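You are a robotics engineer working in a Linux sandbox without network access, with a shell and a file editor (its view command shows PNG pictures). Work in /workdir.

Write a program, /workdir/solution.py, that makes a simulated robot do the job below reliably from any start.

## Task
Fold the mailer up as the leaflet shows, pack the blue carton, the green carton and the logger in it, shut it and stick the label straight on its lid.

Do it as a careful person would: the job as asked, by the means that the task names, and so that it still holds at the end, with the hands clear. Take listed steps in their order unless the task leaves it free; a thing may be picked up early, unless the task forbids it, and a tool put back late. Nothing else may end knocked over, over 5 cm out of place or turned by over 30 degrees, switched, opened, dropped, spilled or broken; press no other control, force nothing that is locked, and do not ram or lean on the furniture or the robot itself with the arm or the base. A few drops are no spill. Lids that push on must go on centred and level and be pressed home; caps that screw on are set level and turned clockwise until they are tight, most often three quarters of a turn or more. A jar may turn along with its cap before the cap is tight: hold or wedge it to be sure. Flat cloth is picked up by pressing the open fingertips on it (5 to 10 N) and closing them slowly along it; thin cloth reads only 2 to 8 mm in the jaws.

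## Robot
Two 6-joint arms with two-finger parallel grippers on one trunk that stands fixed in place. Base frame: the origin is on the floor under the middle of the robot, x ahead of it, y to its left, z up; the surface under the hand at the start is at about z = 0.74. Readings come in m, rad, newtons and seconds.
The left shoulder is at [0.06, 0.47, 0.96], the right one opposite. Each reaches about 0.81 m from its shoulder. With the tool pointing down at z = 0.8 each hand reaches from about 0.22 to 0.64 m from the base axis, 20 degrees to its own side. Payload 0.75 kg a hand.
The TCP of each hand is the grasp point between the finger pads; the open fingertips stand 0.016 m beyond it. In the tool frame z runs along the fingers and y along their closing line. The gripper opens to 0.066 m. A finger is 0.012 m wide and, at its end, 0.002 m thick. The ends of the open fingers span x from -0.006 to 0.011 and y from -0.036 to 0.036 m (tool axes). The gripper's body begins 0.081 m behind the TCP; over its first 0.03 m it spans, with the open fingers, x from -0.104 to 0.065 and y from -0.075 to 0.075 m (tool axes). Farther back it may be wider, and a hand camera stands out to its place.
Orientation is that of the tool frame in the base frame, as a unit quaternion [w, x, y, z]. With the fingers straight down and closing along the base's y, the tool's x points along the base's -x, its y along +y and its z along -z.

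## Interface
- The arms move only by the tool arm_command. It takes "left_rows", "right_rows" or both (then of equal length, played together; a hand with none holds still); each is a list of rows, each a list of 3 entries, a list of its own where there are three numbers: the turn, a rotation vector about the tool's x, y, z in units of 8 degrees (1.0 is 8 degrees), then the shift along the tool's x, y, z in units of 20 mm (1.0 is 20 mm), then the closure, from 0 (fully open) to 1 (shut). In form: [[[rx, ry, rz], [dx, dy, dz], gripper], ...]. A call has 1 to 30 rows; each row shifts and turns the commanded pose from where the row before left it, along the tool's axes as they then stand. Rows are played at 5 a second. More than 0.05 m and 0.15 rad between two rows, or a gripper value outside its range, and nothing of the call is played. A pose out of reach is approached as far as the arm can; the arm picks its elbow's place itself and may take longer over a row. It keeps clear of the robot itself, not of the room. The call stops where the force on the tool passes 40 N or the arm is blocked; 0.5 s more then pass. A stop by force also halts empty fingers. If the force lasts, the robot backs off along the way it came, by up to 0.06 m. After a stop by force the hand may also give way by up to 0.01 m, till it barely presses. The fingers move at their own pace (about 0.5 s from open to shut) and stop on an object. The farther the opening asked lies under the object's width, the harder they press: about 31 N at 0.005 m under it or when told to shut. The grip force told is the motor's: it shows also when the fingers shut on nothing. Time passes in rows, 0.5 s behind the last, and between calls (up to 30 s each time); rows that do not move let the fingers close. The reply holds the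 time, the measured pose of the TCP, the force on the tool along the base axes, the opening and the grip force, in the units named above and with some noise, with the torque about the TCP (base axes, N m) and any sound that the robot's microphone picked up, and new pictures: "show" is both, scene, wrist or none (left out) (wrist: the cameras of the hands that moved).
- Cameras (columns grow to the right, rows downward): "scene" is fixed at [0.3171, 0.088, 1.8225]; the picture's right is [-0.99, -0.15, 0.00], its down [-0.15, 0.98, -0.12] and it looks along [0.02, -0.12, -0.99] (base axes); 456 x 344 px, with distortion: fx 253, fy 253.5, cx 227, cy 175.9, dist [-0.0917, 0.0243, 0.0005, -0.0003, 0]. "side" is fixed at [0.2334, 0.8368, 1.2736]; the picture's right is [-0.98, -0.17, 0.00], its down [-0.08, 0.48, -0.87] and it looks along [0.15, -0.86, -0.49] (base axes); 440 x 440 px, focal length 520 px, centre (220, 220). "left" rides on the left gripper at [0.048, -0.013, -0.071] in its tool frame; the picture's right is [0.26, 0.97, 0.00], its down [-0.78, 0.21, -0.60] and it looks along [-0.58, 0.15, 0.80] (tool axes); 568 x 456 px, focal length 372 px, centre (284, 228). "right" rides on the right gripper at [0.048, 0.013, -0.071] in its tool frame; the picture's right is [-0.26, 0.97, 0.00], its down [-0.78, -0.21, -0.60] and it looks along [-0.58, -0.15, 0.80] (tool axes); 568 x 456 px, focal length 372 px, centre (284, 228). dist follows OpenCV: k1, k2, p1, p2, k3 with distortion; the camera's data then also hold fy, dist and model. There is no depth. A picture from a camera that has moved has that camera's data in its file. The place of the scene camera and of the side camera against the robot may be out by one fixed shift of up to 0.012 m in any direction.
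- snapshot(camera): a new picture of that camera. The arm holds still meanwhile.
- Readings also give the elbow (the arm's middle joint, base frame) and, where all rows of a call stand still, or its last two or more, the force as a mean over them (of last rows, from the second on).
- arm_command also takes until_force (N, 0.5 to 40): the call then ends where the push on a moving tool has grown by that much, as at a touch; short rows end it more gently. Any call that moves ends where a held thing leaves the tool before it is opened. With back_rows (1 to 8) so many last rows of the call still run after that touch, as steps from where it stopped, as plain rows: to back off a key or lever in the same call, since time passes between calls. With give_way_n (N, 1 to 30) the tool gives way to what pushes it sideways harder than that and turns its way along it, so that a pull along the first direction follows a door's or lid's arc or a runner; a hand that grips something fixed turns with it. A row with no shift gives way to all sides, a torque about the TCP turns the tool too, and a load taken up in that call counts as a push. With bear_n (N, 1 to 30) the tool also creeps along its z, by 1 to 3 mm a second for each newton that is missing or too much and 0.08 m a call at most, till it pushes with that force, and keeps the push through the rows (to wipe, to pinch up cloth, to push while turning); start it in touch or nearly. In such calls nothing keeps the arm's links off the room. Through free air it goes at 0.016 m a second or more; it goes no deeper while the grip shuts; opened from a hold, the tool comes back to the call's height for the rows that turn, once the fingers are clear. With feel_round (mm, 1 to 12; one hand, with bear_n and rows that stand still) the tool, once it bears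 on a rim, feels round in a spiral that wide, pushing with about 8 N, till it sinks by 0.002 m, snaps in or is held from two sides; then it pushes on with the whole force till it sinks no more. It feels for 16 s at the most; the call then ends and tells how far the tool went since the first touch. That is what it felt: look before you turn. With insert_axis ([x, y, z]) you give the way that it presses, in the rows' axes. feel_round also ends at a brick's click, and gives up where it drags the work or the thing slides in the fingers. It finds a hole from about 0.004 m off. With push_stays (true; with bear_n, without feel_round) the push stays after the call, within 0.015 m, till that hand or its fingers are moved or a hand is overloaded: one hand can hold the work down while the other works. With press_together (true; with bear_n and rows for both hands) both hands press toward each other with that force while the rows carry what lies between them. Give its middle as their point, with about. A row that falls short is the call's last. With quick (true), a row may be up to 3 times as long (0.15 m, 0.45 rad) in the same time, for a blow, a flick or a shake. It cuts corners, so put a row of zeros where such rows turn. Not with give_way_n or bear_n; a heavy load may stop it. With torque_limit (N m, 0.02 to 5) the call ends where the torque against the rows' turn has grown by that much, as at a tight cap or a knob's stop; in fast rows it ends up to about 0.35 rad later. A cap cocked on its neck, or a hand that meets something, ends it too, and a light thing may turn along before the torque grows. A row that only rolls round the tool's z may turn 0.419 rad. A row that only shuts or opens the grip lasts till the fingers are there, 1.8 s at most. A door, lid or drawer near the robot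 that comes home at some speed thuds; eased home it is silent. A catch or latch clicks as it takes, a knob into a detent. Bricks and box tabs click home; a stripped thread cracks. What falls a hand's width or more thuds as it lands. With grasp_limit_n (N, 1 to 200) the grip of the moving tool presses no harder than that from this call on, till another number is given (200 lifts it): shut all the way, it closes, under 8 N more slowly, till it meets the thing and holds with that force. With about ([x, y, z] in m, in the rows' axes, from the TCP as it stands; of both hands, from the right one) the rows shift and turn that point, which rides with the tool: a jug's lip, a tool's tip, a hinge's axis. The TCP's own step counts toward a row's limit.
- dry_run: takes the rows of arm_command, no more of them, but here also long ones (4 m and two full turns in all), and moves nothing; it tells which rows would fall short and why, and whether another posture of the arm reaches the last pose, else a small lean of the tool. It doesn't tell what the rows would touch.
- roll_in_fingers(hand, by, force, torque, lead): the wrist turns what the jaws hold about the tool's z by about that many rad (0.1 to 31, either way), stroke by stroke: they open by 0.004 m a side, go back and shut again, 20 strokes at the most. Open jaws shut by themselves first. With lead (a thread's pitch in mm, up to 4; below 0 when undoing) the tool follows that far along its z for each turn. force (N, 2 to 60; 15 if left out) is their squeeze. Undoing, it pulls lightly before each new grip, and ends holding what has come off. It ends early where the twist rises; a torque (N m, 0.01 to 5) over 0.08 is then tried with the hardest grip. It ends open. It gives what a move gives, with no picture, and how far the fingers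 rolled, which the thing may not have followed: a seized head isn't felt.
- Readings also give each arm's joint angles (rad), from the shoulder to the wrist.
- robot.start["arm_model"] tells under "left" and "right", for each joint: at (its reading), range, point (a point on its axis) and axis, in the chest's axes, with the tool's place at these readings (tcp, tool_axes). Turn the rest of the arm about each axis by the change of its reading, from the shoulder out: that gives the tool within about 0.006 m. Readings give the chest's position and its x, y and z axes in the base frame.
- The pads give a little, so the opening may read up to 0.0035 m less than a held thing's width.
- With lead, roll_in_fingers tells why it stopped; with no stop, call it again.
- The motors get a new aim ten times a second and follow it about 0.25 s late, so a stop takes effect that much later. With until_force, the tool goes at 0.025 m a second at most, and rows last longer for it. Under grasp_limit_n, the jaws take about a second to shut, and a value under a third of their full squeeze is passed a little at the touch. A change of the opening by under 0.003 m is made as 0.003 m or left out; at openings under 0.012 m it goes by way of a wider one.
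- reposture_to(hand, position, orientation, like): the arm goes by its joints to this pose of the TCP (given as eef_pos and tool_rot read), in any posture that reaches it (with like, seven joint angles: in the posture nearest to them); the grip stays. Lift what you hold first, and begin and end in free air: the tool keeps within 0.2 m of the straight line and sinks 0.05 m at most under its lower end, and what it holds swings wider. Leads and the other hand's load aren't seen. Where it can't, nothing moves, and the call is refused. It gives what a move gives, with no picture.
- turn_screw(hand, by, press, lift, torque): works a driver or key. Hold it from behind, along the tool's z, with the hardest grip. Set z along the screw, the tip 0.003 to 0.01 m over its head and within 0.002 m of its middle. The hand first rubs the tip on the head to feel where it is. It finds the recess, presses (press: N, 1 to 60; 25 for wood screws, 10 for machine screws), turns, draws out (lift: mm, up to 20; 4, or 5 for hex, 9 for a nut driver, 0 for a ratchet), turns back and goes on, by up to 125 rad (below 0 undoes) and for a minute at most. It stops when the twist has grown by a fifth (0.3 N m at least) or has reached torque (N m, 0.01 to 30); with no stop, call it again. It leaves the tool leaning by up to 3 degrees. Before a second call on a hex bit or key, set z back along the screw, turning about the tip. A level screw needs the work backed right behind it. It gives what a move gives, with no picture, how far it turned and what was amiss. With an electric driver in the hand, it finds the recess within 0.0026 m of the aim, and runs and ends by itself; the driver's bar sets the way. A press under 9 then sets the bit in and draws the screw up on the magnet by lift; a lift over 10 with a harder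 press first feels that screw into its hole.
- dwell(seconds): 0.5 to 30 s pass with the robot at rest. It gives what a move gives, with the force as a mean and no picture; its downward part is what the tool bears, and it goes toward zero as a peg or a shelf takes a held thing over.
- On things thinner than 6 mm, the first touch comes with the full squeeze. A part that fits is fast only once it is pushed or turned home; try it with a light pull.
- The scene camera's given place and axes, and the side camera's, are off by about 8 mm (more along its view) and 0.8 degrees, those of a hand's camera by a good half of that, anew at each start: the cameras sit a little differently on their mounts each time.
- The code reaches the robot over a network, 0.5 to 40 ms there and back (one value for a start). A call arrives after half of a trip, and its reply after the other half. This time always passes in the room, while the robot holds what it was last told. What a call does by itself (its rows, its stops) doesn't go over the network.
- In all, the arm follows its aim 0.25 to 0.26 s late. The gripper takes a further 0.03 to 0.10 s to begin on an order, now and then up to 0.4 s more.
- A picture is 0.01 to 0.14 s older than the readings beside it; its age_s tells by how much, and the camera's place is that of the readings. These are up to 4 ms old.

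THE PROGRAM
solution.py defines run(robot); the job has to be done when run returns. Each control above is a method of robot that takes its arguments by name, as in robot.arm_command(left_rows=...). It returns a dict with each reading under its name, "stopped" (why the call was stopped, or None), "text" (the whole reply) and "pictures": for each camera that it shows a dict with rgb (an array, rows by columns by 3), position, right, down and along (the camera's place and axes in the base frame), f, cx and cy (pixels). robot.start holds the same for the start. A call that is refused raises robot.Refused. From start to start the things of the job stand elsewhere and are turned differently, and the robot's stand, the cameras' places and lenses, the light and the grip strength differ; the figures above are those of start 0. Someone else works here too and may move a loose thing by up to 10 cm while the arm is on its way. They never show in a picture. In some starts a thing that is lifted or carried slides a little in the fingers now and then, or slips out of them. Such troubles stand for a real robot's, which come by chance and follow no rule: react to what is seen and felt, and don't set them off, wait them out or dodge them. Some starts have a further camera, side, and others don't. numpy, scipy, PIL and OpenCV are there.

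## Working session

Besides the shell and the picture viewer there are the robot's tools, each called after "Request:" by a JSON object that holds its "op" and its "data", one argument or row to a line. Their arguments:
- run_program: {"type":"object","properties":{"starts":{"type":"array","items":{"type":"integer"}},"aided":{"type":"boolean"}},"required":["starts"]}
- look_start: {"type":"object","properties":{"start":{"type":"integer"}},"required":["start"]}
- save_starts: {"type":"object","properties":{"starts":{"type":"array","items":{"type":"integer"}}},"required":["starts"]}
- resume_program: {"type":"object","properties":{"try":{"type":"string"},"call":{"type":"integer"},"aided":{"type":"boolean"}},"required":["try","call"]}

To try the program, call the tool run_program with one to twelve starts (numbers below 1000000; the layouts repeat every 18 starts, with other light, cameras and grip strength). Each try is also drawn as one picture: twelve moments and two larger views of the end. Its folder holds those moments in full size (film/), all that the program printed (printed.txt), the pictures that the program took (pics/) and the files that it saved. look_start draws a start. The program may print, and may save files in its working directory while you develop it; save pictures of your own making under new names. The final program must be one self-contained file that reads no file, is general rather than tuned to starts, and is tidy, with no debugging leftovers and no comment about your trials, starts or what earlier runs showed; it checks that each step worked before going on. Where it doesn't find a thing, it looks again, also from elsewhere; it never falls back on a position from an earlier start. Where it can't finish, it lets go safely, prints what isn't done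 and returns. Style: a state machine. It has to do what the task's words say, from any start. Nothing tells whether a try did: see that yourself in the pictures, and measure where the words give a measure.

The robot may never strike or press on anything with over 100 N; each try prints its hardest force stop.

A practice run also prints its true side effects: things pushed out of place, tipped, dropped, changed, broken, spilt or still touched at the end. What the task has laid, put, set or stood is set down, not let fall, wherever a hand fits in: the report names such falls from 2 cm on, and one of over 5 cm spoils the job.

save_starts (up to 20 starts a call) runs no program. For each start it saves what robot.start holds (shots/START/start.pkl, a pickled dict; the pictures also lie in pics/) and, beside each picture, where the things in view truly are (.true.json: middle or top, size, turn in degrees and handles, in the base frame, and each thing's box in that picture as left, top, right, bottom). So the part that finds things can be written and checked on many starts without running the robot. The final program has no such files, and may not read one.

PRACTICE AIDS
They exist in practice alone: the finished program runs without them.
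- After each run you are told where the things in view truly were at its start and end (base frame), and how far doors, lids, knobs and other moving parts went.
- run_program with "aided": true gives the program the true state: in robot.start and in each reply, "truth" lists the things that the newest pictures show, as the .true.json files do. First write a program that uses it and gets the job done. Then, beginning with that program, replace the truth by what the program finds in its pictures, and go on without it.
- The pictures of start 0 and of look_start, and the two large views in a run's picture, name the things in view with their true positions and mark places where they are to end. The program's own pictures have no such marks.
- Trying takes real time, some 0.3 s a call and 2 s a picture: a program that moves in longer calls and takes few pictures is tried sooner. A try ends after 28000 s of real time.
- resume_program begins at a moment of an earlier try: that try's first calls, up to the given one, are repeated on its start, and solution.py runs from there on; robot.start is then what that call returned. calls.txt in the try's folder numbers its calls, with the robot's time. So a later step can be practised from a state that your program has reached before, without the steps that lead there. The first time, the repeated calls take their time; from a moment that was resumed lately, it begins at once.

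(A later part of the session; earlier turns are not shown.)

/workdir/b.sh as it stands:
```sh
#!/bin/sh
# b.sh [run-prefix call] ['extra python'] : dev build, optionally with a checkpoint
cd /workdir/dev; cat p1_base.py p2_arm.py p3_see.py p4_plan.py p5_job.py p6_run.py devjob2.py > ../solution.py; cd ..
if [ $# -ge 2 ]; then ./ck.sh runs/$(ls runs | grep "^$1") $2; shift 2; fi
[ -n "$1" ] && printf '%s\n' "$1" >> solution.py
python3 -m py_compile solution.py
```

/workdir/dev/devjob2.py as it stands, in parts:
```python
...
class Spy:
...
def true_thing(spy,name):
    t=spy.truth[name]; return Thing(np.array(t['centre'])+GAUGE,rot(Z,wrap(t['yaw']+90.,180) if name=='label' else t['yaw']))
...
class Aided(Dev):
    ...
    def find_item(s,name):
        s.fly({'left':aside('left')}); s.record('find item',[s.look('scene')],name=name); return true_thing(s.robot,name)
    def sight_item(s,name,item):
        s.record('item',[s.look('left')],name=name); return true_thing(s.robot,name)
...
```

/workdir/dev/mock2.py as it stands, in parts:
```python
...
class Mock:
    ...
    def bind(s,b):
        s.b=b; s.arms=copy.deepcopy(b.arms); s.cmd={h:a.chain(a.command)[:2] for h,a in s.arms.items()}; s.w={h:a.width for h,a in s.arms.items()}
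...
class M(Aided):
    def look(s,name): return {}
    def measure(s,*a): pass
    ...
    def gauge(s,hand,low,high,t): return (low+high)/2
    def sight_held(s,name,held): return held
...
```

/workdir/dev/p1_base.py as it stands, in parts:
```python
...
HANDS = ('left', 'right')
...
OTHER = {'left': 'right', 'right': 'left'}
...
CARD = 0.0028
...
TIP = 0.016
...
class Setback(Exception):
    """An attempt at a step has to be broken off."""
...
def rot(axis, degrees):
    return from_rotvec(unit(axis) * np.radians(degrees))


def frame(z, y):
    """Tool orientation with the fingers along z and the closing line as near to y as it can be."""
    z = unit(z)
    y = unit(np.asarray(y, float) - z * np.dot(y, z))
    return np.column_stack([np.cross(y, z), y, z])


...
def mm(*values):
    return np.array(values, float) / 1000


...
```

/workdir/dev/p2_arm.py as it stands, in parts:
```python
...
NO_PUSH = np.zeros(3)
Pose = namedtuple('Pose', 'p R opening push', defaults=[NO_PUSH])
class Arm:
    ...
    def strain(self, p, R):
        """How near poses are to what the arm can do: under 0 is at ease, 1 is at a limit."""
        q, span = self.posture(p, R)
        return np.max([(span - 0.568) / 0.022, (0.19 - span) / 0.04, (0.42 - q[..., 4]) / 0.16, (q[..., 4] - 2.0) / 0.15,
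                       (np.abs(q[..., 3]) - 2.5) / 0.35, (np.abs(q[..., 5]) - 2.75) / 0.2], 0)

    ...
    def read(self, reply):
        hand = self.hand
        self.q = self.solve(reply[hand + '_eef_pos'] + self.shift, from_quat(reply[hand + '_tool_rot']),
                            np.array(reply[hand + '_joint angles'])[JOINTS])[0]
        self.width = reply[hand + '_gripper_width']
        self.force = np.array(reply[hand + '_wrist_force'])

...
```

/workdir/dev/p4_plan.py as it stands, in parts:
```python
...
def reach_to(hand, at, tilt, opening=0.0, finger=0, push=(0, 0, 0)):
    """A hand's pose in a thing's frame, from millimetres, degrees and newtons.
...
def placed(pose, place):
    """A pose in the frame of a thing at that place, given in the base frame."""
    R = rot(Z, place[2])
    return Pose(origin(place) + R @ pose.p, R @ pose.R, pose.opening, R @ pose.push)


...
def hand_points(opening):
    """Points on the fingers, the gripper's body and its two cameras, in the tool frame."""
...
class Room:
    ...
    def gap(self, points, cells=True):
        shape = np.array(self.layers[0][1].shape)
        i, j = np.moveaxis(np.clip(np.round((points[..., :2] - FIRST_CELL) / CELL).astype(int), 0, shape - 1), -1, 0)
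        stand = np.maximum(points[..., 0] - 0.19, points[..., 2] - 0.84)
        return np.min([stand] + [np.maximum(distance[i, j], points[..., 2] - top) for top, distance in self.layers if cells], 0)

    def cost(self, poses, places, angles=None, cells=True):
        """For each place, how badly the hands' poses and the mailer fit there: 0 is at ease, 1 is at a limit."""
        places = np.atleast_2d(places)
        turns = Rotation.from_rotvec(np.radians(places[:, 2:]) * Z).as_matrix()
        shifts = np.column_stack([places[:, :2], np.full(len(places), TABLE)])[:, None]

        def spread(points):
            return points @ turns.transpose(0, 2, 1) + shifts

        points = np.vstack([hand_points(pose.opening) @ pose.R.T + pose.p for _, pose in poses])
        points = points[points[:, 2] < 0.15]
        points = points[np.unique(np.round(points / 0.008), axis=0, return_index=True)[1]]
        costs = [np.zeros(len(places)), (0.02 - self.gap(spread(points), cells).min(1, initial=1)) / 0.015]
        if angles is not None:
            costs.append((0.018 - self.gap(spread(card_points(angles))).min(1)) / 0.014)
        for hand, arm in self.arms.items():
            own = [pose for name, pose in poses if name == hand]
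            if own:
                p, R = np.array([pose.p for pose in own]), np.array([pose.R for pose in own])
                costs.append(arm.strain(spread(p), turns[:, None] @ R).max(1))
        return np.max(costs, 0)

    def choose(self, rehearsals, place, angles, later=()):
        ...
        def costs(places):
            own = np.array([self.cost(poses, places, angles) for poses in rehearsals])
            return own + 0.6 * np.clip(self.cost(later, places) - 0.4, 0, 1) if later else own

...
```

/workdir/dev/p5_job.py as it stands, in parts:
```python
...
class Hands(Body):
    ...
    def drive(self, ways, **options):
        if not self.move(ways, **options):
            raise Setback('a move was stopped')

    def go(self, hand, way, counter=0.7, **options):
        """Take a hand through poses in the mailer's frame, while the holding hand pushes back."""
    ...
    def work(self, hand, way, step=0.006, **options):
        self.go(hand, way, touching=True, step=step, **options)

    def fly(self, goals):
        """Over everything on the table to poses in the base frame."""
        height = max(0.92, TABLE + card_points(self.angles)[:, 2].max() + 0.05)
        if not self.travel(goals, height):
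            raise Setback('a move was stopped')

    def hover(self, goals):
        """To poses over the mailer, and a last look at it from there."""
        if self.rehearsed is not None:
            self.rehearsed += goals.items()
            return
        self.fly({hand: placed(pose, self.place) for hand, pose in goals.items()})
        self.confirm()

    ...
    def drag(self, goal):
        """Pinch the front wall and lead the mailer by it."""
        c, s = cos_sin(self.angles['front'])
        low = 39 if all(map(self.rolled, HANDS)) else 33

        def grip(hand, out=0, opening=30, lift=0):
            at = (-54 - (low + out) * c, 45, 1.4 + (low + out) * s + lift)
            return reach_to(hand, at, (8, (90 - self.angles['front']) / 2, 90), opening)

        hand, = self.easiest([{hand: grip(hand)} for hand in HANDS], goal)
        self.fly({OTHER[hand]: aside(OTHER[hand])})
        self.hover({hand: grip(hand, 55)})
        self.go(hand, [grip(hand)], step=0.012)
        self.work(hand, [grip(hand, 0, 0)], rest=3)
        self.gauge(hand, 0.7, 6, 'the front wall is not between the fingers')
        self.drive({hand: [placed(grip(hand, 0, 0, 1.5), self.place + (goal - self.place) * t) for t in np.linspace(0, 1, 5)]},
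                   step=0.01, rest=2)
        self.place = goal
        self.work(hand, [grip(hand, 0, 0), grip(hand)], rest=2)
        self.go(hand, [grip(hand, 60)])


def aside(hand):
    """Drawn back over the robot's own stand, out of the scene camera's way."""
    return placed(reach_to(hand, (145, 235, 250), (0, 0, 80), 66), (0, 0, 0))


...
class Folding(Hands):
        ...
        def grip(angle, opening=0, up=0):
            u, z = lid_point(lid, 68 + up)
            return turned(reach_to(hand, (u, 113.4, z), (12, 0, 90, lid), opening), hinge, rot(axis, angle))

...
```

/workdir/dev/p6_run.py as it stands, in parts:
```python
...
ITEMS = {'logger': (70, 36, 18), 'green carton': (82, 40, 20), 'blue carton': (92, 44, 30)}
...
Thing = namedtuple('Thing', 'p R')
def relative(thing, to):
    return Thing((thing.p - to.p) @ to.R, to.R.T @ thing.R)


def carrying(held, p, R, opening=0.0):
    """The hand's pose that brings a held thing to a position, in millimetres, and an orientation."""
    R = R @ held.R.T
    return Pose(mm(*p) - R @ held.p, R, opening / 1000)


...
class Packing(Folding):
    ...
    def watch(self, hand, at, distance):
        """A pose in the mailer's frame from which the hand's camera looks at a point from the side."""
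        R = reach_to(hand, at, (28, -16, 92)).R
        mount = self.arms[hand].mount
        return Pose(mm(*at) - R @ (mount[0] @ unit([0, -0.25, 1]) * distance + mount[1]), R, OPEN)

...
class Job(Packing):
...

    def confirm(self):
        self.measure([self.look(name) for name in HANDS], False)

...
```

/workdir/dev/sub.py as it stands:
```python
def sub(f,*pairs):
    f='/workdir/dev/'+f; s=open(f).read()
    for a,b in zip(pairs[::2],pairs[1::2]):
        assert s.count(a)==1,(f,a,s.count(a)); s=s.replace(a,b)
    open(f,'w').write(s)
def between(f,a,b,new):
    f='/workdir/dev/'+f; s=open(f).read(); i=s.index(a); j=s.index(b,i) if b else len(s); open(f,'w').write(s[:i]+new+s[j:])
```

```bash
cd /workdir/dev; python3 - <<'E'
exec(open('sub.py').read())
sub('p5_job.py',"""        self.fly({hand: placed(pose, self.place) for hand, pose in goals.items()})
        self.confirm()""","""        self.fly({hand: placed(goals[hand], self.place) if hand in goals else aside(hand) for hand in HANDS})
        self.confirm(goals)""","""        self.fly({OTHER[hand]: aside(OTHER[hand])})
        self.hover({hand: grip(hand, 55)})""","""        self.hover({hand: grip(hand, 55)})""")
sub('p6_run.py',"""    def confirm(self):
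        self.measure([self.look(name) for name in HANDS], False)""","""    def confirm(self, hands):
        self.measure([self.look(name) for name in hands], False)""")
sub('p4_plan.py',"costs = [np.zeros(len(places)), (0.02","costs = [np.full(len(places), -0.4), (0.02","own + 0.6 * np.clip(self.cost(later, places) - 0.4, 0, 1) if later","own + 0.4 * np.clip(self.cost(later, places) + 0.2, 0, 1.6) if later")
E
cd ..; ./b.sh; (python3 dev/mock2.py 0 1 2 3 4 5 6 7 8 > /tmp/m1.txt 2>&1 &  python3 dev/mock2.py 9 10 11 12 13 14 15 16 17 > /tmp/m2.txt 2>&1; wait); cat /tmp/m1.txt /tmp/m2.txt | sed 's/ [sd]:[a-z ]*//g; s/  */ /g' | cut -c1-200
```

```text
start 0 [334. -28. -24.]
[33 -2 0][33 3 0][39 3 0][39 3 20][38 1 40][ 33 1 -10][ 37 -2 -10][40 3 20][46 4 20][ 46 -3 -10][38 11 10][38 11 0][35 -1 0][40 8 20] 419 calls 3966 rows 23 s
 near limit ('pry the left side flap', 'right', 'room') 0.002
 near limit ('shut the lid', 'hands') 0.015
start 1 [327. 29. -38.]
[35 0 0][39 0 0][ 39 0 -20][ 36 -7 -30][ 32 -7 -10][ 35 -6 -10][44 -2 0][44 2 0][44 -4 0][46 4 10][43 6 0][36 -2 0][40 8 20] 407 calls 3880 rows 20 s
 near limit ('shut the lid', 'hands') 0.015
start 2 [353. 70. -2.]
[39 7 0][33 10 20][ 32 7 -10][44 2 0][44 7 0][41 11 0][41 1 0][ 46 -1 -20][38 11 10][38 11 0][35 -1 0][40 8 20] 396 calls 3912 rows 18 s
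 near limit ('raise the back wall', 'left', 'room') 0.006
 near limit ('shut the lid', 'hands') 0.015
start 3 [365. -15. -27.]
[39 -2 0][ 39 -2 -20][ 38 -2 -40][ 32 -1 -10][40 -5 0][42 -2 10][39 2 10][39 -9 0][ 46 -6 -10][46 5 10][43 6 0][36 -2 0][40 8 20] 403 calls 3892 rows 18 s
 near limit ('shut the lid', 'hands') 0.015
start 4 [324. -40. -36.]
[ 37 -1 -30][39 -1 0][ 39 -1 -20][ 38 -1 -40][ 32 -1 -10][45 -2 0][45 2 10][ 46 -3 -10][43 8 10][42 8 0][35 -1 0][40 8 20] 404 calls 3889 rows 16 s
 near limit ('pry the left side flap', 'right') [ 1.1 0.5 2.1 -0.6 0.2 2.3]
 near limit ('pry the left side flap', 'right', 'room') -0.002
 near limit ('shut the lid', 'hands') 0.015
start 5 [283. 15. 0.]
[33 -3 0][39 -3 0][ 39 -3 -20][ 36 -7 -30][ 32 -7 -10][ 35 -6 -10][43 0 0][43 2 10][46 -5 0][46 4 10][43 5 0][36 -2 0][40 8 20] 407 calls 3869 rows 16 s
 near limit ('pry the right side flap', 'right', 'room') 0.005
 near limit ('raise the front wall', 'right', 'room') 0.004
 near limit ('pack the logger', 'left', 'room') -0.022
 near limit ('shut the lid', 'hands') 0.015
start 6 [331. 71. 0.]
[39 6 0][39 5 40][ 33 5 -10][ 43 4 -10][38 10 10][36 14 10][39 1 0][ 46 1 -20][35 13 10][35 -1 0][40 8 20] 389 calls 3799 rows 16 s
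 near limit ('shut the lid', 'hands') 0.015
start 7 [339. -3. 8.]
[39 -1 0][ 39 -1 -20][ 38 -1 -40][ 32 -2 -10][ 35 -5 -10][38 0 20][46 0 20][ 45 -2 -10][43 8 10][42 8 0][35 -1 0][40 8 20] 399 calls 3880 rows 18 s
 near limit ('shut the lid', 'hands') 0.015
start 8 [273. 53. -31.]
[33 1 0][34 5 0][39 5 0][39 5 20][39 5 40][36 5 20][44 2 0][45 5 0][44 -1 0][46 5 10][43 6 0][36 -2 0][40 8 20] 412 calls 3896 rows 18 s
 near limit ('shut the lid', 'hands') 0.015
start 9 [372. 25. -12.]
[37 5 0][38 0 40][39 5 0][39 11 10][32 15 10][ 32 7 -10][45 4 0][46 6 0][40 13 10][41 1 0][ 45 0 -10][46 8 20][46 7 0][43 6 0][36 -2 0][40 8 20] 443 calls 4217 rows 25 s
 near limit ('pry the tuck flap', 'hands') 0.01
 near limit ('raise the back wall', 'left', 'room') 0.002
 near limit ('roll the left inner wall in', 'right', 'room') 0.001
 near limit ('shut the lid', 'hands') 0.015
start 10 [258. 22. 15.]
[33 2 0][ 36 6 -20][39 6 40][ 32 2 -10][45 3 0][45 8 10][43 0 0][ 46 0 -20][46 2 10][43 5 0][36 -2 0][40 8 20] 403 calls 3876 rows 19 s
 near limit ('shut the lid', 'hands') 0.015
start 11 [320. -10. -17.]
[33 -5 0][ 34 -2 -10][39 -2 0][ 39 -2 -20][ 38 -1 -40][ 33 0 -10][40 -5 0][46 2 0][ 46 6 -10][46 -3 0][44 7 10][43 6 0][36 -2 0][40 8 20] 417 calls 4023 rows 19 s
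 near limit ('shut the lid', 'hands') 0.015
start 12 [333. 111. 1.]
[ 34 7 -10][39 7 0][33 10 20][ 36 10 -20][36 10 10][32 14 10][41 1 0][ 44 0 -20][35 13 10][35 -1 0][40 8 20] 396 calls 3857 rows 16 s
 near limit ('raise the right side wall', 'hands') 0.014
 near limit ('raise the left side wall', 'hands') 0.008
 near limit ('shut the lid', 'hands') 0.015
start 13 [385. 16. 34.]
[39 2 0][ 39 2 -20][38 2 40][ 32 2 -10][ 39 0 -10][40 4 10][46 4 10][43 -6 0][38 11 10][38 11 0][35 -1 0][40 8 20] 394 calls 3791 rows 16 s
 near limit ('shut the lid', 'hands') 0.015
start 14 [339. 22. 21.]
[ 35 -1 -10][39 1 0][ 39 1 -20][39 4 40][ 32 1 -10][44 1 0][45 4 0][46 5 20][ 44 -1 -10][37 11 10][37 11 0][35 -1 0][40 8 20] 415 calls 3951 rows 17 s
 near limit ('shut the lid', 'hands') 0.015
start 15 [280. -17. 16.]
[33 -3 0][33 0 0][39 0 0][ 39 0 -20][ 36 -7 -30][ 32 -5 -10][ 35 -5 -10][43 0 0][45 3 0][43 0 0][ 46 -4 -10][46 4 10][43 6 0][36 -2 0][40 8 20] 428 calls 4014 rows 17 s
 near limit ('shut the lid', 'hands') 0.015
start 16 [319. -8. -12.]
[33 -1 0][39 -1 0][ 39 -1 -20][ 33 -10 -20][ 32 -8 -10][ 35 -7 -10][43 0 0][38 4 10][38 -8 0][ 45 -5 -10][46 4 10][43 5 0][36 -2 0][40 8 20] 412 calls 3933 rows 19 s
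 near limit ('shut the lid', 'hands') 0.015
start 17 [340. 48. 0.]
[39 4 0][39 4 20][36 7 30][ 32 4 -10][43 0 0][46 4 0][46 5 10][46 -5 0][38 11 10][38 11 0][35 -1 0][40 8 20] 397 calls 3858 rows 18 s
 near limit ('shut the lid', 'hands') 0.015
```

```bash
cd /workdir/dev; cat > t38.py <<'E'
exec(open('/workdir/dev/mock2.py').read().split('for n in map')[0])
for n in range(18):
    m=Mock(n); j=M(Spy(m)); m.bind(j); a=j.arms['left']; out=[]
    for name,(l,w,h) in ITEMS.items():
        if name not in j.robot.truth: continue
        it=true_thing(j.robot,name); held=relative(Thing(np.zeros(3),np.eye(3)),reach_to('left',(0,0,h/2-(11 if h<25 else 13)),(0,15,180)))
        o=[]
        for half in (0,180):
            ps=[carrying(held,1000*it.p+lift*Z,it.R@rot(Z,half),w+18) for lift in (0,70)]; P=hand_points(ps[0].opening)@ps[0].R.T+ps[0].p
            o.append('%5.1f %3d'%(max(a.strain(p.p,p.R) for p in ps),1000*np.maximum(P[:,0]-.19,P[:,2]-.84).min()))
        out.append('%s %.2f %.2f %4d: %s'%(name[0],it.p[0],it.p[1],j.robot.truth[name]['yaw'],' /'.join(o)))
    print(n,' | '.join(out))
E
python3 t38.py
```

```text
0 l 0.42 0.33   86:  -2.8 148 / -1.5 154 | g 0.35 0.33   86:  -2.2  77 / -0.7  83 | b 0.27 0.34   86:  -1.8   9 / -0.1  12
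1 l 0.45 0.36   98:  -3.2 185 / -1.5 174 | g 0.38 0.35   98:  -2.6 114 / -0.6 103 | b 0.30 0.34   98:  -2.2  40 /  0.1  31
2 l 0.50 0.41   73:  -2.6 215 / -3.3 239 | g 0.43 0.43   73:  -1.7 147 / -2.5 171 | b 0.36 0.45   73:  -1.0  75 / -1.9  99
3 l 0.47 0.30   72:  -3.1 184 / -2.8 210 | g 0.40 0.32   72:  -2.3 116 / -1.9 142 | b 0.33 0.34   72:  -1.7  47 / -1.2  71
4 l 0.37 0.43 -174:  -3.1 142 /  1.4  35 | g 0.38 0.36 -174:  -3.3 150 /  0.8  43 | b 0.39 0.28 -174:  -3.8 158 / -0.1  51
5 l 0.23 0.33  -94:   0.6 -16 / -1.4 -20 | g 0.30 0.33  -94:  -0.2  38 / -1.9  33 | b 0.38 0.32  -94:  -1.1 112 / -2.6 106
6 l 0.47 0.36   32:  -1.0 147 / -4.2 236 | g 0.44 0.42   32:  -0.1 109 / -3.7 198 | b 0.40 0.48   32:   0.5  70 / -3.4 159
7 l 0.37 0.28  -21:   0.9  37 / -3.8 136 | g 0.40 0.35  -21:   1.7  62 / -3.7 161 | b 0.42 0.42  -21:   0.6  89 / -4.0 188
8 l 0.28 0.35  -69:   1.0   0 / -2.0  17 | g 0.34 0.37  -69:   0.2  55 / -2.4  84 | b 0.41 0.40  -69:  -0.8 125 / -3.1 154
9 l 0.37 0.44 -105:  -1.7 111 / -1.0  90 | g 0.44 0.42 -105:  -2.5 181 / -1.9 160 | b 0.51 0.40 -105:  -3.6 253 / -3.0 232
10 l 0.39 0.41  116:  -2.7 135 / -0.2  98 | g 0.32 0.38  116:  -2.3  70 /  0.5  36 | b 0.26 0.35  116:  -2.1   9 /  1.2 -10
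11 l 0.33 0.29  -19:   1.2   9 / -3.2  97 | g 0.36 0.36  -19:   1.7  33 / -3.2 121 | b 0.38 0.43  -19:   1.1  45 / -3.4 145
12 l 0.32 0.44  -97:  -0.9  58 / -0.9  49 | g 0.39 0.43  -97:  -1.7 130 / -1.7 120 | b 0.47 0.42  -97:  -2.7 204 / -2.6 194
13 l 0.33 0.37 -105:  -1.0  73 / -1.3  52 | g 0.40 0.35 -105:  -1.8 143 / -2.1 122 | b 0.48 0.33 -105:  -2.9 215 / -3.1 194
14 l 0.36 0.31   11:   0.3  32 / -3.1 127 | g 0.35 0.38   11:   1.1  21 / -2.8 113 | b 0.33 0.46   11:   1.6   7 / -2.7  99
15 l 0.27 0.32  -43:   2.2 -16 / -2.4  28 | g 0.31 0.37  -43:   1.5  10 / -2.5  77 | b 0.36 0.43  -43:   0.6  51 / -2.9 128
16 l 0.47 0.31   71:  -3.0 182 / -2.8 209 | g 0.40 0.33   71:  -2.1 114 / -1.9 141 | b 0.33 0.36   71:  -1.5  45 / -1.2  70
17 l 0.37 0.34  -26:   1.4  42 / -3.4 137 | g 0.41 0.41  -26:   0.9  74 / -3.6 169 | b 0.44 0.47  -26:   0.2 107 / -4.0 202
```

```bash
cd /workdir/dev; python3 - <<'E'
exec(open('sub.py').read())
between('p6_run.py','ITEMS =','LABEL = (',"""ITEMS = {'blue carton': (92, 44, 30), 'green carton': (82, 40, 20), 'logger': (70, 36, 18)}
BERTHS = {'blue carton': (36, 36), 'green carton': (-30, 0), 'logger': (-46, -39)}     # v where set in, v where left
""")
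between('p6_run.py','    def fetch(self','    def peel_label','''    def nudge(self, name, item, by):
        """Press on an item and slide it away from the robot's stand."""
        hand = 'left'
        tools = [rot(Y, 8) @ frame(-Z, way) for way in (Y, -Y)]
        R = min(tools, key=lambda R: self.arms[hand].strain(item.p, R))

        def top(ahead, lift, push=NO_PUSH):
            return Pose(item.p + ahead * X + mm(0, 0, ITEMS[name][2] / 2 + lift) - R @ mm(2.3, 0, TIP * 1000), R, 0.02, push)

        self.fly({hand: top(0, 70)})
        self.drive({hand: [top(0, 10)]}, step=0.012)
        self.drive({hand: [top(0, 0), top(0, 0, -7 * Z), top(by, 0, 3 * X - 7 * Z), top(by, 0), top(by, 70)]}, step=0.004, touching=True)

    def fetch(self, name, held):
        hand, width = 'left', ITEMS[name][1]

        def cramped(pose):
            return 0.008 - self.room.gap(hand_points(pose.opening) @ pose.R.T + pose.p, False).min()

        def grip(item, lift, opening):
            return carrying(held, 1000 * item.p + lift * Z, item.R @ rot(Z, half), opening)

        item, settled = self.find_item(name), False
        for _ in range(5):
            costs = {}
            for half in (0, 180):
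                pose = grip(item, 0, width + 18)
                costs[half] = max(0, self.arms[hand].strain(pose.p, pose.R)) + 20 * max(0, cramped(pose))
            half = min(costs, key=costs.get)
            lack = cramped(grip(item, 0, width + 18))
            if settled and lack <= 0:
                break
            if settled:
                self.nudge(name, item, lack + 0.012)
            self.fly({hand: grip(item, 85, 66)})
            item, before = self.sight_item(name, item), item
            settled = np.linalg.norm(item.p - before.p) < 0.012
        else:
            raise Setback(f'the {name} cannot be gripped where it lies')
        self.drive({hand: [grip(item, 30, width + 18)]})
        self.drive({hand: [grip(item, 0, width + 18)]}, step=0.006)
        self.drive({hand: [grip(item, 0, 0)]}, touching=True, rest=3)
        self.gauge(hand, width - 5, width + 2, f'the {name} is not between the fingers')
        self.drive({hand: [grip(item, 30, 0)]}, step=0.01)

    def pack(self, name):
        """Carry an item over, lower it to the floor, push its neighbours on with the finger's back and let go."""
        hand, (_, width, height), (first, last) = 'left', ITEMS[name], BERTHS[name]
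        depth = 11 if height < 25 else 13
        held = relative(Thing(np.zeros(3), np.eye(3)), reach_to(hand, (0, 0, height / 2 - depth), (0, 15, 180)))

        def at(v, lift, opening=0, u=1.5):
            return carrying(held, (u, v, CARD * 1000 + height / 2 + lift), np.eye(3), opening)

        if self.rehearsed is None:
            self.fetch(name, held)
        self.hover({hand: at(first, 95, u=-20), 'right': self.watch('right', (0, -20, 40), 0.38)})
        self.go(hand, [at(first, 72)], step=0.012)
        self.gauge(hand, width - 5, width + 2, f'the {name} has slipped out of the fingers')
        if self.rehearsed is None:
            held = self.sight_held(name, held)
        self.go(hand, [at(first, 66), at(first, 24)], step=0.008)
        self.work(hand, [at(first, 9), at(min(first + 6, last), 3), at(last, 2), at(last, -0.5)], step=0.003)
        self.work(hand, [at(last, 0), at(last, 0, width + 5)], rest=3)
        self.go(hand, [at(last, 55, width + 5, -4), at(last, 105, width + 5, -22)])

''')
E
cd ..; ./b.sh; python3 dev/mock2.py 5 10 | sed 's/ [sd]:[a-z ]*//g; s/  */ /g' | cut -c1-200; ./b.sh "TAIL=1"
```

```text
start 5 [283. 15. 0.]
[33 -3 0][39 -3 0][ 39 -3 -20][ 36 -7 -30][ 32 -7 -10][ 35 -6 -10][43 0 0][43 2 10][46 -5 0][46 4 10][44 4 0] !! pack the logger the logger cannot be gripped where it lies
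[41 6 0][35 -1 0][40 8 20] 425 calls 4292 rows 21 s
 near limit ('pry the right side flap', 'right', 'room') 0.005
 near limit ('raise the front wall', 'right', 'room') 0.004
 near limit ('pack the logger', 'left', 'room') 0.005
 near limit ('shut the lid', 'hands') 0.015
start 10 [258. 22. 15.]
[33 2 0][ 36 6 -20][39 6 40][ 32 2 -10][45 3 0][45 8 10][43 0 0][ 46 0 -20][46 2 10][45 1 0][42 4 0][36 -2 0][40 8 20] 410 calls 3939 rows 19 s
 near limit ('shut the lid', 'hands') 0.015
```

Request:
{"op": "run_program", "data": {
  "starts": [18,19,20,22,23,24,26,27,28,30,32,33],
  "aided": true
}}

```text
start 18: the program ran to its end; ended at 1139 s after 629 calls; force stops 0; side effects: none; picture: runs/070_start18/film.png
truly, at the start (base frame, m): mailer middle [0.334, -0.028, 0.741], turned -114.0 degrees; blue carton middle [0.273, 0.338, 0.763], turned 86.0 degrees; mailer inside top [0.338, -0.03, 0.743], turned -114.0 degrees; green carton middle [0.347, 0.332, 0.758], turned 86.0 degrees; logger middle [0.419, 0.327, 0.757], turned 86.0 degrees; label middle [0.395, -0.325, 0.815], turned -70.0 degrees; sample board middle [0.347, 0.332, 0.744], turned 86.0 degrees; mailer left inner wall middle [0.409, 0.14, 0.741], turned to 0.0 degrees (shut 90.0, open 0.0); mailer front wall middle [0.26, 0.005, 0.741], turned to 0.0 degrees (shut 90.0, open 0.0); mailer right outer wall middle [0.283, -0.141, 0.741], turned to -0.0 degrees (shut 90.0, open 0.0); mailer right front ear middle [0.213, -0.101, 0.741], turned to -0.0 degrees (shut 90.0, open 0.0); mailer left wall top middle [0.397, 0.113, 0.741], turned to 0.0 degrees (shut 90.0, open 0.0); mailer left front ear middle [0.308, 0.11, 0.741], turned to -0.0 degrees (shut 90.0, open 0.0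); mailer right wall top middle [0.271, -0.169, 0.741], turned to 0.0 degrees (shut 90.0, open 0.0); mailer back wall middle [0.408, -0.062, 0.741], turned to -0.0 degrees (shut 90.0, open 0.0); mailer right back ear middle [0.36, -0.167, 0.741], turned to 0.0 degrees (shut 90.0, open 0.0)
truly, at the end (base frame, m): mailer middle [0.396, 0.069, 0.741], turned -67.0 degrees; blue carton middle [0.381, 0.111, 0.758], turned 19.0 degrees; mailer inside top [0.4, 0.071, 0.743], turned -67.0 degrees; green carton middle [0.395, 0.073, 0.765], turned 20.0 degrees; logger middle [0.416, 0.033, 0.752], turned 23.0 degrees; label middle [0.401, 0.049, 0.796], turned -67.0 degrees; mailer left wall top middle [0.36, 0.155, 0.797], turned to 83.6 degrees (shut 90.0, open 0.0); mailer right wall top middle [0.432, -0.016, 0.797], turned to 85.0 degrees (shut 90.0, open 0.0); mailer right front ear middle [0.404, -0.028, 0.768], turned to 89.5 degrees (shut 90.0, open 0.0); mailer left lid wing middle [0.364, 0.148, 0.774], turned to 88.9 degrees (shut 90.0, open 0.0); mailer left outer wall middle [0.359, 0.158, 0.769], turned to 89.5 degrees (shut 90.0, open 0.0); mailer left inner wall middle [0.362, 0.151, 0.77], turned to 95.6 degrees (shut 90.0, open 0.0); mailer left front ear middle [0.332, 0.143, 0.768], turned to 89.5 degrees (shut 90.0, open 0.0); mailer right lid wing middle [0.43, -0.009, 0.774], turned to 88.9 degrees (shut 90.0, open 0.0); mailer left back ear middle [0.388, 0.166, 0.767], turned to 89.5 degrees (shut 90.0, open 0.0); mailer right inner wall middle [0.431, -0.012, 0.77], turned to 94.2 degrees (shut 90.0, open 0.0)
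truly, parts that move: mailer left inner wall turns from 90 (shut) to 0 (open) degrees: 0 at the start, 0 to 110.6 on the way, 95.6 at the end; mailer front wall turns from 90 (shut) to 0 (open) degrees: 0 at the start, 0 to 132.5 on the way, 89.3 at the end; mailer right outer wall turns from 90 (shut) to 0 (open) degrees: -0 at the start, -1.7 to 90.5 on the way, 89.5 at the end; mailer right front ear turns from 90 (shut) to 0 (open) degrees: -0 at the start, -0 to 138.2 on the way, 89.5 at the end; mailer left wall top turns from 90 (shut) to 0 (open) degrees: 0 at the start, 0 to 98.3 on the way, 83.6 at the end; mailer left front ear turns from 90 (shut) to 0 (open) degrees: -0 at the start, -0 to 135.9 on the way, 89.5 at the end; mailer right wall top turns from 90 (shut) to 0 (open) degrees: 0 at the start, -5.1 to 98.5 on the way, 85 at the end; mailer back wall turns from 90 (shut) to 0 (open) degrees: -0 at the start, -0 to 91.2 on the way, 91 at the end
calls 629 real 1502 s

start 19: the program ran to its end; ended at 1154 s after 643 calls; force stops 0; side effects: none; picture: runs/070_start19/film.png
truly, at the start (base frame, m): mailer middle [0.327, 0.029, 0.741], turned -128.0 degrees; blue carton middle [0.304, 0.342, 0.763], turned 98.0 degrees; mailer inside top [0.33, 0.026, 0.743], turned -128.0 degrees; green carton middle [0.378, 0.353, 0.758], turned 98.0 degrees; logger middle [0.449, 0.364, 0.757], turned 98.0 degrees; label middle [0.306, -0.38, 0.815], turned -72.0 degrees; mailer right outer wall middle [0.25, -0.068, 0.741], turned to -0.0 degrees (shut 90.0, open 0.0); mailer right wall top middle [0.231, -0.092, 0.741], turned to 0.0 degrees (shut 90.0, open 0.0); mailer right front ear middle [0.192, -0.012, 0.741],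 turned to -0.0 degrees (shut 90.0, open 0.0); mailer right back ear middle [0.317, -0.112, 0.741], turned to 0.0 degrees (shut 90.0, open 0.0); mailer front wall middle [0.263, 0.079, 0.741], turned to 0.0 degrees (shut 90.0, open 0.0); mailer back wall middle [0.391, -0.022, 0.741], turned to -0.0 degrees (shut 90.0, open 0.0); mailer right inner wall middle [0.212, -0.116, 0.741], turned to 0.0 degrees (shut 90.0, open 0.0); mailer left front ear middle [0.336, 0.169, 0.741], turned to -0.0 degrees (shut 90.0, open 0.0); sample board middle [0.378, 0.353, 0.744], turned 98.0 degrees; mailer right lid wing middle [0.389, -0.154, 0.741], turned to 0.0 degrees (shut 90.0, open 0.0)
truly, at the end (base frame, m): mailer middle [0.399, 0.088, 0.741], turned -71.0 degrees; blue carton middle [0.386, 0.129, 0.758], turned 16.0 degrees; mailer inside top [0.403, 0.089, 0.743], turned -71.0 degrees; green carton middle [0.404, 0.079, 0.753], turned 19.0 degrees; logger middle [0.418, 0.042, 0.761], turned 19.0 degrees; label middle [0.406, 0.069, 0.796], turned -71.0 degrees; mailer left wall top middle [0.368, 0.175, 0.797], turned to 84.0 degrees (shut 90.0, open 0.0); mailer right wall top middle [0.43, 0.0, 0.797], turned to 83.8 degrees (shut 90.0, open 0.0); mailer left lid wing middle [0.371, 0.168, 0.774], turned to 88.9 degrees (shut 90.0, open 0.0); mailer left outer wall middle [0.367, 0.178, 0.769], turned to 89.5 degrees (shut 90.0, open 0.0); mailer right front ear middle [0.401, -0.01, 0.768], turned to 89.5 degrees (shut 90.0, open 0.0); mailer left inner wall middle [0.369, 0.172, 0.77], turned to 95.2 degrees (shut 90.0, open 0.0); mailer left front ear middle [0.339, 0.165, 0.768], turned to 89.5 degrees (shut 90.0, open 0.0); mailer left back ear middle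 [0.396, 0.185, 0.767], turned to 89.5 degrees (shut 90.0, open 0.0); mailer right lid wing middle [0.428, 0.008, 0.774], turned to 88.9 degrees (shut 90.0, open 0.0); mailer right inner wall middle [0.428, 0.004, 0.77], turned to 95.4 degrees (shut 90.0, open 0.0)
truly, parts that move: mailer right outer wall turns from 90 (shut) to 0 (open) degrees: -0 at the start, -1.7 to 90.5 on the way, 89.5 at the end; mailer right wall top turns from 90 (shut) to 0 (open) degrees: 0 at the start, -5 to 98.8 on the way, 83.8 at the end; mailer right front ear turns from 90 (shut) to 0 (open) degrees: -0 at the start, -0 to 140.7 on the way, 89.5 at the end; mailer right back ear turns from 90 (shut) to 0 (open) degrees: 0 at the start, -1.6 to 135.7 on the way, 89.5 at the end; mailer front wall turns from 90 (shut) to 0 (open) degrees: 0 at the start, 0 to 131.1 on the way, 89.3 at the end; mailer back wall turns from 90 (shut) to 0 (open) degrees: -0 at the start, -0.1 to 91.3 on the way, 91 at the end; mailer right inner wall turns from 90 (shut) to 0 (open) degrees: 0 at the start, 0 to 108 on the way, 95.4 at the end; mailer left front ear turns from 90 (shut) to 0 (open) degrees: -0 at the start, -0 to 138.6 on the way, 89.5 at the end
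calls 643 real 1601 s

start 20: the program ran to its end; ended at 735 s after 373 calls; force stops 1, the hardest at 40 N; side effects: none; picture: runs/070_start20/film.png
truly, at the start (base frame, m): mailer middle [0.353, 0.069, 0.741], turned -92.0 degrees; blue carton middle [0.359, 0.452, 0.763], turned 73.0 degrees; mailer inside top [0.357, 0.069, 0.743], turned -92.0 degrees; green carton middle [0.431, 0.429, 0.758], turned 73.0 degrees; logger middle [0.5, 0.408, 0.757], turned 73.0 degrees; label middle [0.416, -0.32, 0.815], turned -66.0 degrees; mailer right front ear middle [0.268, -0.043, 0.741], turned to -0.0 degrees (shut 90.0, open 0.0); mailer front wall middle [0.272, 0.073, 0.741], turned to 0.0 degrees (shut 90.0, open 0.0); mailer right outer wall middle [0.348, -0.054, 0.741], turned to -0.0 degrees (shut 90.0, open 0.0); mailer right wall top middle [0.347, -0.085, 0.741], turned to 0.0 degrees (shut 90.0, open 0.0); mailer right inner wall middle [0.346, -0.115, 0.741], turned to 0.0 degrees (shut 90.0, open 0.0); mailer right back ear middle [0.429, -0.05, 0.741], turned to 0.0 degrees (shut 90.0, open 0.0); mailer back wall middle [0.435, 0.066, 0.741], turned to -0.0 degrees (shut 90.0, open 0.0); mailer left front ear middle [0.278, 0.189, 0.741], turned to -0.0 degrees (shut 90.0, open 0.0); mailer left outer wall middle [0.358, 0.193, 0.741], turned to -0.0 degrees (shut 90.0, open 0.0); sample board middle [0.431, 0.429, 0.744], turned 73.0 degrees
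truly, at the end (base frame, m): mailer middle [0.467, -0.017, 0.741], turned -102.0 degrees; blue carton middle [0.359, 0.452, 0.763], turned 73.0 degrees; mailer inside top [0.471, -0.018, 0.743], turned -102.0 degrees; green carton middle [0.431, 0.429, 0.758], turned 73.0 degrees; logger middle [0.5, 0.408, 0.757], turned 73.0 degrees; label middle [0.416, -0.32, 0.815], turned -66.0 degrees; mailer right inner wall middle [0.434, -0.168, 0.807], turned to 15.9 degrees (shut 90.0, open 0.0); mailer right lid wing middle [0.522, -0.136, 0.847], turned to -1.0 degrees (shut 90.0, open 0.0); mailer left inner wall middle [0.492, 0.097, 0.803], turned to 19.9 degrees (shut 90.0, open 0.0); mailer right wall top middle [0.438, -0.152, 0.781], turned to 0.5 degrees (shut 90.0, open 0.0); mailer left wall top middle [0.497, 0.116, 0.78], turned to 73.9 degrees (shut 90.0, open 0.0); mailer left lid wing middle [0.566, 0.068, 0.847], turned to 0.5 degrees (shut 90.0, open 0.0); label feeder middle [0.451, -0.304, 0.777], turned -66.0 degrees; mailer left front ear middle [0.45, 0.085, 0.773], turned to 81.2 degrees (shut 90.0, open 0.0); mailer right front ear middle [0.409, -0.103, 0.773], turned to 79.6 degrees (shut 90.0, open 0.0); mailer tuck flap middle [0.555, -0.036, 0.921], turned to 12.7 degrees (shut 90.0, open 0.0)
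truly, parts that move: mailer right front ear turns from 90 (shut) to 0 (open) degrees: -0 at the start, -0 to 137.6 on the way, 79.6 at the end; mailer front wall turns from 90 (shut) to 0 (open) degrees: 0 at the start, 0 to 127.9 on the way, 89.2 at the end; mailer right outer wall turns from 90 (shut) to 0 (open) degrees: -0 at the start, -1.7 to 85.7 on the way, 42.9 at the end; mailer right wall top turns from 90 (shut) to 0 (open) degrees: 0 at the start, -5.1 to 8.8 on the way, 0.5 at the end; mailer right inner wall turns from 90 (shut) to 0 (open) degrees: 0 at the start, 0 to 37.5 on the way, 15.9 at the end; mailer right back ear turns from 90 (shut) to 0 (open) degrees: 0 at the start, -1.8 to 133.6 on the way, 77.9 at the end; mailer back wall turns from 90 (shut) to 0 (open) degrees: -0 at the start, -0.1 to 88.5 on the way, 87.3 at the end; mailer left front ear turns from 90 (shut) to 0 (open) degrees: -0 at the start, -0 to 140.4 on the way, 81.2 at the end
calls 373 real 904 s

start 22: the program ran to its end; ended at 1257 s after 739 calls; force stops 0; side effects: none; picture: runs/070_start22/film.png
truly, at the start (base frame, m): mailer middle [0.324, -0.04, 0.741], turned -126.0 degrees; blue carton middle [0.389, 0.283, 0.763], turned -174.0 degrees; mailer inside top [0.328, -0.042, 0.743], turned -126.0 degrees; green carton middle [0.381, 0.357, 0.758], turned -174.0 degrees; logger middle [0.373, 0.429, 0.757], turned -174.0 degrees; label middle [0.337, -0.311, 0.815], turned -104.0 degrees; mailer back wall middle [0.391, -0.087, 0.741], turned to -0.0 degrees (shut 90.0, open 0.0); mailer front wall middle [0.258, 0.008, 0.741], turned to 0.0 degrees (shut 90.0, open 0.0); mailer left back ear middle [0.457, 0.008, 0.741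], turned to 0.0 degrees (shut 90.0, open 0.0); mailer left outer wall middle [0.396, 0.061, 0.741], turned to -0.0 degrees (shut 90.0, open 0.0); mailer right back ear middle [0.322, -0.181, 0.741], turned to 0.0 degrees (shut 90.0, open 0.0); mailer lid middle [0.456, -0.134, 0.741], turned to -0.0 degrees (shut 90.0, open 0.0); mailer right outer wall middle [0.252, -0.14, 0.741], turned to -0.0 degrees (shut 90.0, open 0.0); mailer left wall top middle [0.414, 0.086, 0.741], turned to 0.0 degrees (shut 90.0, open 0.0); mailer left front ear middle [0.327, 0.101, 0.741], turned to -0.0 degrees (shut 90.0, open 0.0); mailer right wall top middle [0.234, -0.165, 0.741], turned to 0.0 degrees (shut 90.0, open 0.0)
truly, at the end (base frame, m): mailer middle [0.404, 0.074, 0.741], turned -71.0 degrees; blue carton middle [0.389, 0.116, 0.758], turned 15.0 degrees; mailer inside top [0.407, 0.075, 0.743], turned -71.0 degrees; green carton middle [0.41, 0.065, 0.753], turned 20.0 degrees; logger middle [0.422, 0.027, 0.752], turned 20.0 degrees; label middle [0.409, 0.054, 0.796], turned -71.0 degrees; mailer left wall top middle [0.373, 0.161, 0.797], turned to 83.3 degrees (shut 90.0, open 0.0); mailer right wall top middle [0.434, -0.014, 0.797], turned to 84.1 degrees (shut 90.0, open 0.0); mailer left lid wing middle [0.377, 0.154, 0.774], turned to 88.9 degrees (shut 90.0, open 0.0); mailer left outer wall middle [0.372, 0.164, 0.769], turned to 89.5 degrees (shut 90.0, open 0.0); mailer left inner wall middle [0.375, 0.158, 0.77], turned to 95.9 degrees (shut 90.0, open 0.0); mailer left front ear middle [0.344, 0.151, 0.768], turned to 89.5 degrees (shut 90.0, open 0.0); mailer right front ear middle [0.405, -0.024, 0.768], turned to 89.5 degrees (shut 90.0, open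 0.0); mailer left back ear middle [0.402, 0.171, 0.767], turned to 89.5 degrees (shut 90.0, open 0.0); mailer right lid wing middle [0.432, -0.007, 0.774], turned to 88.9 degrees (shut 90.0, open 0.0); mailer right inner wall middle [0.433, -0.011, 0.77], turned to 95.1 degrees (shut 90.0, open 0.0)
truly, parts that move: mailer back wall turns from 90 (shut) to 0 (open) degrees: -0 at the start, -0.1 to 91.3 on the way, 91 at the end; mailer front wall turns from 90 (shut) to 0 (open) degrees: 0 at the start, 0 to 134.8 on the way, 89.3 at the end; mailer left back ear turns from 90 (shut) to 0 (open) degrees: 0 at the start, -1.3 to 133 on the way, 89.5 at the end; mailer left outer wall turns from 90 (shut) to 0 (open) degrees: -0 at the start, -1.4 to 90.5 on the way, 89.5 at the end; mailer right back ear turns from 90 (shut) to 0 (open) degrees: 0 at the start, -1.4 to 135.8 on the way, 89.5 at the end; mailer lid turns from 90 (shut) to 0 (open) degrees: -0 at the start, -21.3 to 91.5 on the way, 91.5 at the end; mailer right outer wall turns from 90 (shut) to 0 (open) degrees: -0 at the start, -0.2 to 90.5 on the way, 89.5 at the end; mailer left wall top turns from 90 (shut) to 0 (open) degrees: 0 at the start, -4.7 to 98.5 on the way, 83.3 at the end
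calls 739 real 1758 s

start 23: the program ran to its end; ended at 548 s after 293 calls; force stops 3, the hardest at 40 N; side effects: none; picture: runs/070_start23/film.png
truly, at the start (base frame, m): mailer middle [0.283, 0.015, 0.741], turned -90.0 degrees; blue carton middle [0.377, 0.322, 0.763], turned -94.0 degrees; mailer inside top [0.287, 0.015, 0.743], turned -90.0 degrees; green carton middle [0.303, 0.328, 0.758], turned -94.0 degrees; logger middle [0.231, 0.334, 0.757], turned -94.0 degrees; label middle [0.35, -0.379, 0.815], turned -61.0 degrees; mailer right back ear middle [0.363, -0.101, 0.741], turned to 0.0 degrees (shut 90.0, open 0.0); mailer back wall middle [0.364, 0.015, 0.741], turned to -0.0 degrees (shut 90.0, open 0.0); mailer right outer wall middle [0.283, -0.109, 0.741], turned to -0.0 degrees (shut 90.0, open 0.0); mailer right lid wing middle [0.445, -0.089, 0.741], turned to 0.0 degrees (shut 90.0, open 0.0); mailer lid middle [0.444, 0.016, 0.741], turned to -0.0 degrees (shut 90.0, open 0.0); mailer right wall top middle [0.283, -0.14, 0.741], turned to 0.0 degrees (shut 90.0, open 0.0); sample board middle [0.303, 0.328, 0.744], turned -94.0 degrees; mailer right inner wall middle [0.284, -0.17, 0.741], turned to 0.0 degrees (shut 90.0, open 0.0); mailer right front ear middle [0.203, -0.102, 0.741], turned to -0.0 degrees (shut 90.0, open 0.0); mailer front wall middle [0.201, 0.014, 0.741], turned to 0.0 degrees (shut 90.0, open 0.0)
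truly, at the end (base frame, m): mailer middle [0.42, -0.011, 0.741], turned -88.0 degrees; blue carton middle [0.377, 0.322, 0.763], turned -94.0 degrees; mailer inside top [0.424, -0.01, 0.743], turned -88.0 degrees; green carton middle [0.303, 0.328, 0.758], turned -94.0 degrees; logger middle [0.231, 0.334, 0.757], turned -94.0 degrees; label middle [0.349, -0.38, 0.815], turned -60.0 degrees; mailer right lid wing middle [0.517, -0.111, 0.843], turned to 0.2 degrees (shut 90.0, open 0.0); mailer left lid wing middle [0.508, 0.097, 0.843], turned to 0.3 degrees (shut 90.0, open 0.0); mailer right front ear middle [0.382, -0.109, 0.774], turned to 79.5 degrees (shut 90.0, open 0.0); mailer left front ear middle [0.375, 0.085, 0.774], turned to 78.5 degrees (shut 90.0, open 0.0); mailer right inner wall middle [0.427, -0.194, 0.75], turned to 15.6 degrees (shut 90.0, open 0.0); mailer left inner wall middle [0.412, 0.173, 0.747], turned to 12.2 degrees (shut 90.0, open 0.0); mailer right back ear middle [0.465, -0.106, 0.774], turned to 77.9 degrees (shut 90.0, open 0.0); mailer right wall top middle [0.426, -0.165, 0.742], turned to 1.0 degrees (shut 90.0, open 0.0); mailer left back ear middle [0.458, 0.088, 0.774], turned to 78.8 degrees (shut 90.0, open 0.0); mailer right outer wall middle [0.424, -0.134, 0.742], turned to 0.2 degrees (shut 90.0, open 0.0)
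truly, parts that move: mailer right back ear turns from 90 (shut) to 0 (open) degrees: 0 at the start, -0.9 to 133.9 on the way, 77.9 at the end; mailer back wall turns from 90 (shut) to 0 (open) degrees: -0 at the start, -0.1 to 76.9 on the way, 68.7 at the end; mailer right outer wall turns from 90 (shut) to 0 (open) degrees: -0 at the start, -0.2 to 0.2 on the way, 0.2 at the end; mailer right lid wing turns from 90 (shut) to 0 (open) degrees: 0 at the start, 0 to 0.3 on the way, 0.2 at the end; mailer lid turns from 90 (shut) to 0 (open) degrees: -0 at the start, -0.1 to 9.5 on the way, 0.3 at the end; mailer right wall top turns from 90 (shut) to 0 (open) degrees: 0 at the start, 0 to 6.9 on the way, 1 at the end; mailer right inner wall turns from 90 (shut) to 0 (open) degrees: 0 at the start, 0 to 36.7 on the way, 15.6 at the end; mailer right front ear turns from 90 (shut) to 0 (open) degrees: -0 at the start, -0 to 138.5 on the way, 79.5 at the end
calls 293 real 679 s

start 24: the program ran to its end; ended at 746 s after 380 calls; force stops 0; side effects: none; picture: runs/070_start24/film.png
truly, at the start (base frame, m): mailer middle [0.331, 0.071, 0.741], turned -90.0 degrees; blue carton middle [0.397, 0.484, 0.763], turned 32.0 degrees; mailer inside top [0.335, 0.071, 0.743], turned -90.0 degrees; green carton middle [0.436, 0.42, 0.758], turned 32.0 degrees; logger middle [0.474, 0.359, 0.757], turned 32.0 degrees; label middle [0.39, -0.273, 0.815], turned -80.0 degrees; mailer right front ear middle [0.25, -0.044, 0.741], turned to -0.0 degrees (shut 90.0, open 0.0); mailer right outer wall middle [0.33, -0.052, 0.741], turned to -0.0 degrees (shut 90.0, open 0.0); mailer right wall top middle [0.33, -0.083, 0.741], turned to 0.0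 degrees (shut 90.0, open 0.0); mailer front wall middle [0.249, 0.072, 0.741], turned to -0.0 degrees (shut 90.0, open 0.0); mailer right inner wall middle [0.33, -0.113, 0.741], turned to 0.0 degrees (shut 90.0, open 0.0); mailer right back ear middle [0.41, -0.045, 0.741], turned to 0.0 degrees (shut 90.0, open 0.0); mailer back wall middle [0.412, 0.071, 0.741], turned to -0.0 degrees (shut 90.0, open 0.0); sample board middle [0.436, 0.42, 0.744], turned 32.0 degrees; mailer left inner wall middle [0.332, 0.256, 0.741], turned to 0.0 degrees (shut 90.0, open 0.0); mailer right lid wing middle [0.492, -0.034, 0.741], turned to 0.0 degrees (shut 90.0, open 0.0)
truly, at the end (base frame, m): mailer middle [0.454, -0.007, 0.741], turned -108.0 degrees; blue carton middle [0.397, 0.484, 0.763], turned 32.0 degrees; mailer inside top [0.457, -0.008, 0.743], turned -108.0 degrees; green carton middle [0.436, 0.42, 0.758], turned 32.0 degrees; logger middle [0.474, 0.359, 0.757], turned 32.0 degrees; label middle [0.39, -0.273, 0.815], turned -80.0 degrees; mailer right inner wall middle [0.405, -0.151, 0.809], turned to 17.3 degrees (shut 90.0, open 0.0); mailer right lid wing middle [0.496, -0.131, 0.847], turned to -1.5 degrees (shut 90.0, open 0.0); mailer right wall top middle [0.41, -0.137, 0.783], turned to 1.3 degrees (shut 90.0, open 0.0); label feeder middle [0.427, -0.266, 0.777], turned -80.0 degrees; mailer left lid wing middle [0.561, 0.067, 0.847], turned to 0.3 degrees (shut 90.0, open 0.0); mailer left inner wall middle [0.5, 0.133, 0.783], turned to 74.9 degrees (shut 90.0, open 0.0); mailer left front ear middle [0.448, 0.097, 0.773], turned to 79.4 degrees (shut 90.0, open 0.0); mailer tuck flap middle [0.54, -0.036, 0.921], turned to 14.7 degrees (shut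 90.0, open 0.0); mailer right front ear middle [0.387, -0.086, 0.773], turned to 80.4 degrees (shut 90.0, open 0.0); mailer right outer wall middle [0.417, -0.116, 0.761], turned to 44.4 degrees (shut 90.0, open 0.0)
truly, parts that move: mailer right front ear turns from 90 (shut) to 0 (open) degrees: -0 at the start, -0 to 137.3 on the way, 80.4 at the end; mailer right outer wall turns from 90 (shut) to 0 (open) degrees: -0 at the start, -1.8 to 82.8 on the way, 44.4 at the end; mailer right wall top turns from 90 (shut) to 0 (open) degrees: 0 at the start, -5 to 8.9 on the way, 1.3 at the end; mailer front wall turns from 90 (shut) to 0 (open) degrees: -0 at the start, -0 to 129.4 on the way, 75.5 at the end; mailer right inner wall turns from 90 (shut) to 0 (open) degrees: 0 at the start, 0 to 38.8 on the way, 17.3 at the end; mailer right back ear turns from 90 (shut) to 0 (open) degrees: 0 at the start, -1.9 to 135 on the way, 97.9 at the end; mailer back wall turns from 90 (shut) to 0 (open) degrees: -0 at the start, -0.1 to 88.3 on the way, 88.1 at the end; mailer left inner wall turns from 90 (shut) to 0 (open) degrees: 0 at the start, 0 to 136 on the way, 74.9 at the end
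calls 380 real 994 s

start 26: the program ran to its end; ended at 1132 s after 649 calls; force stops 0; side effects: none; picture: runs/070_start26/film.png
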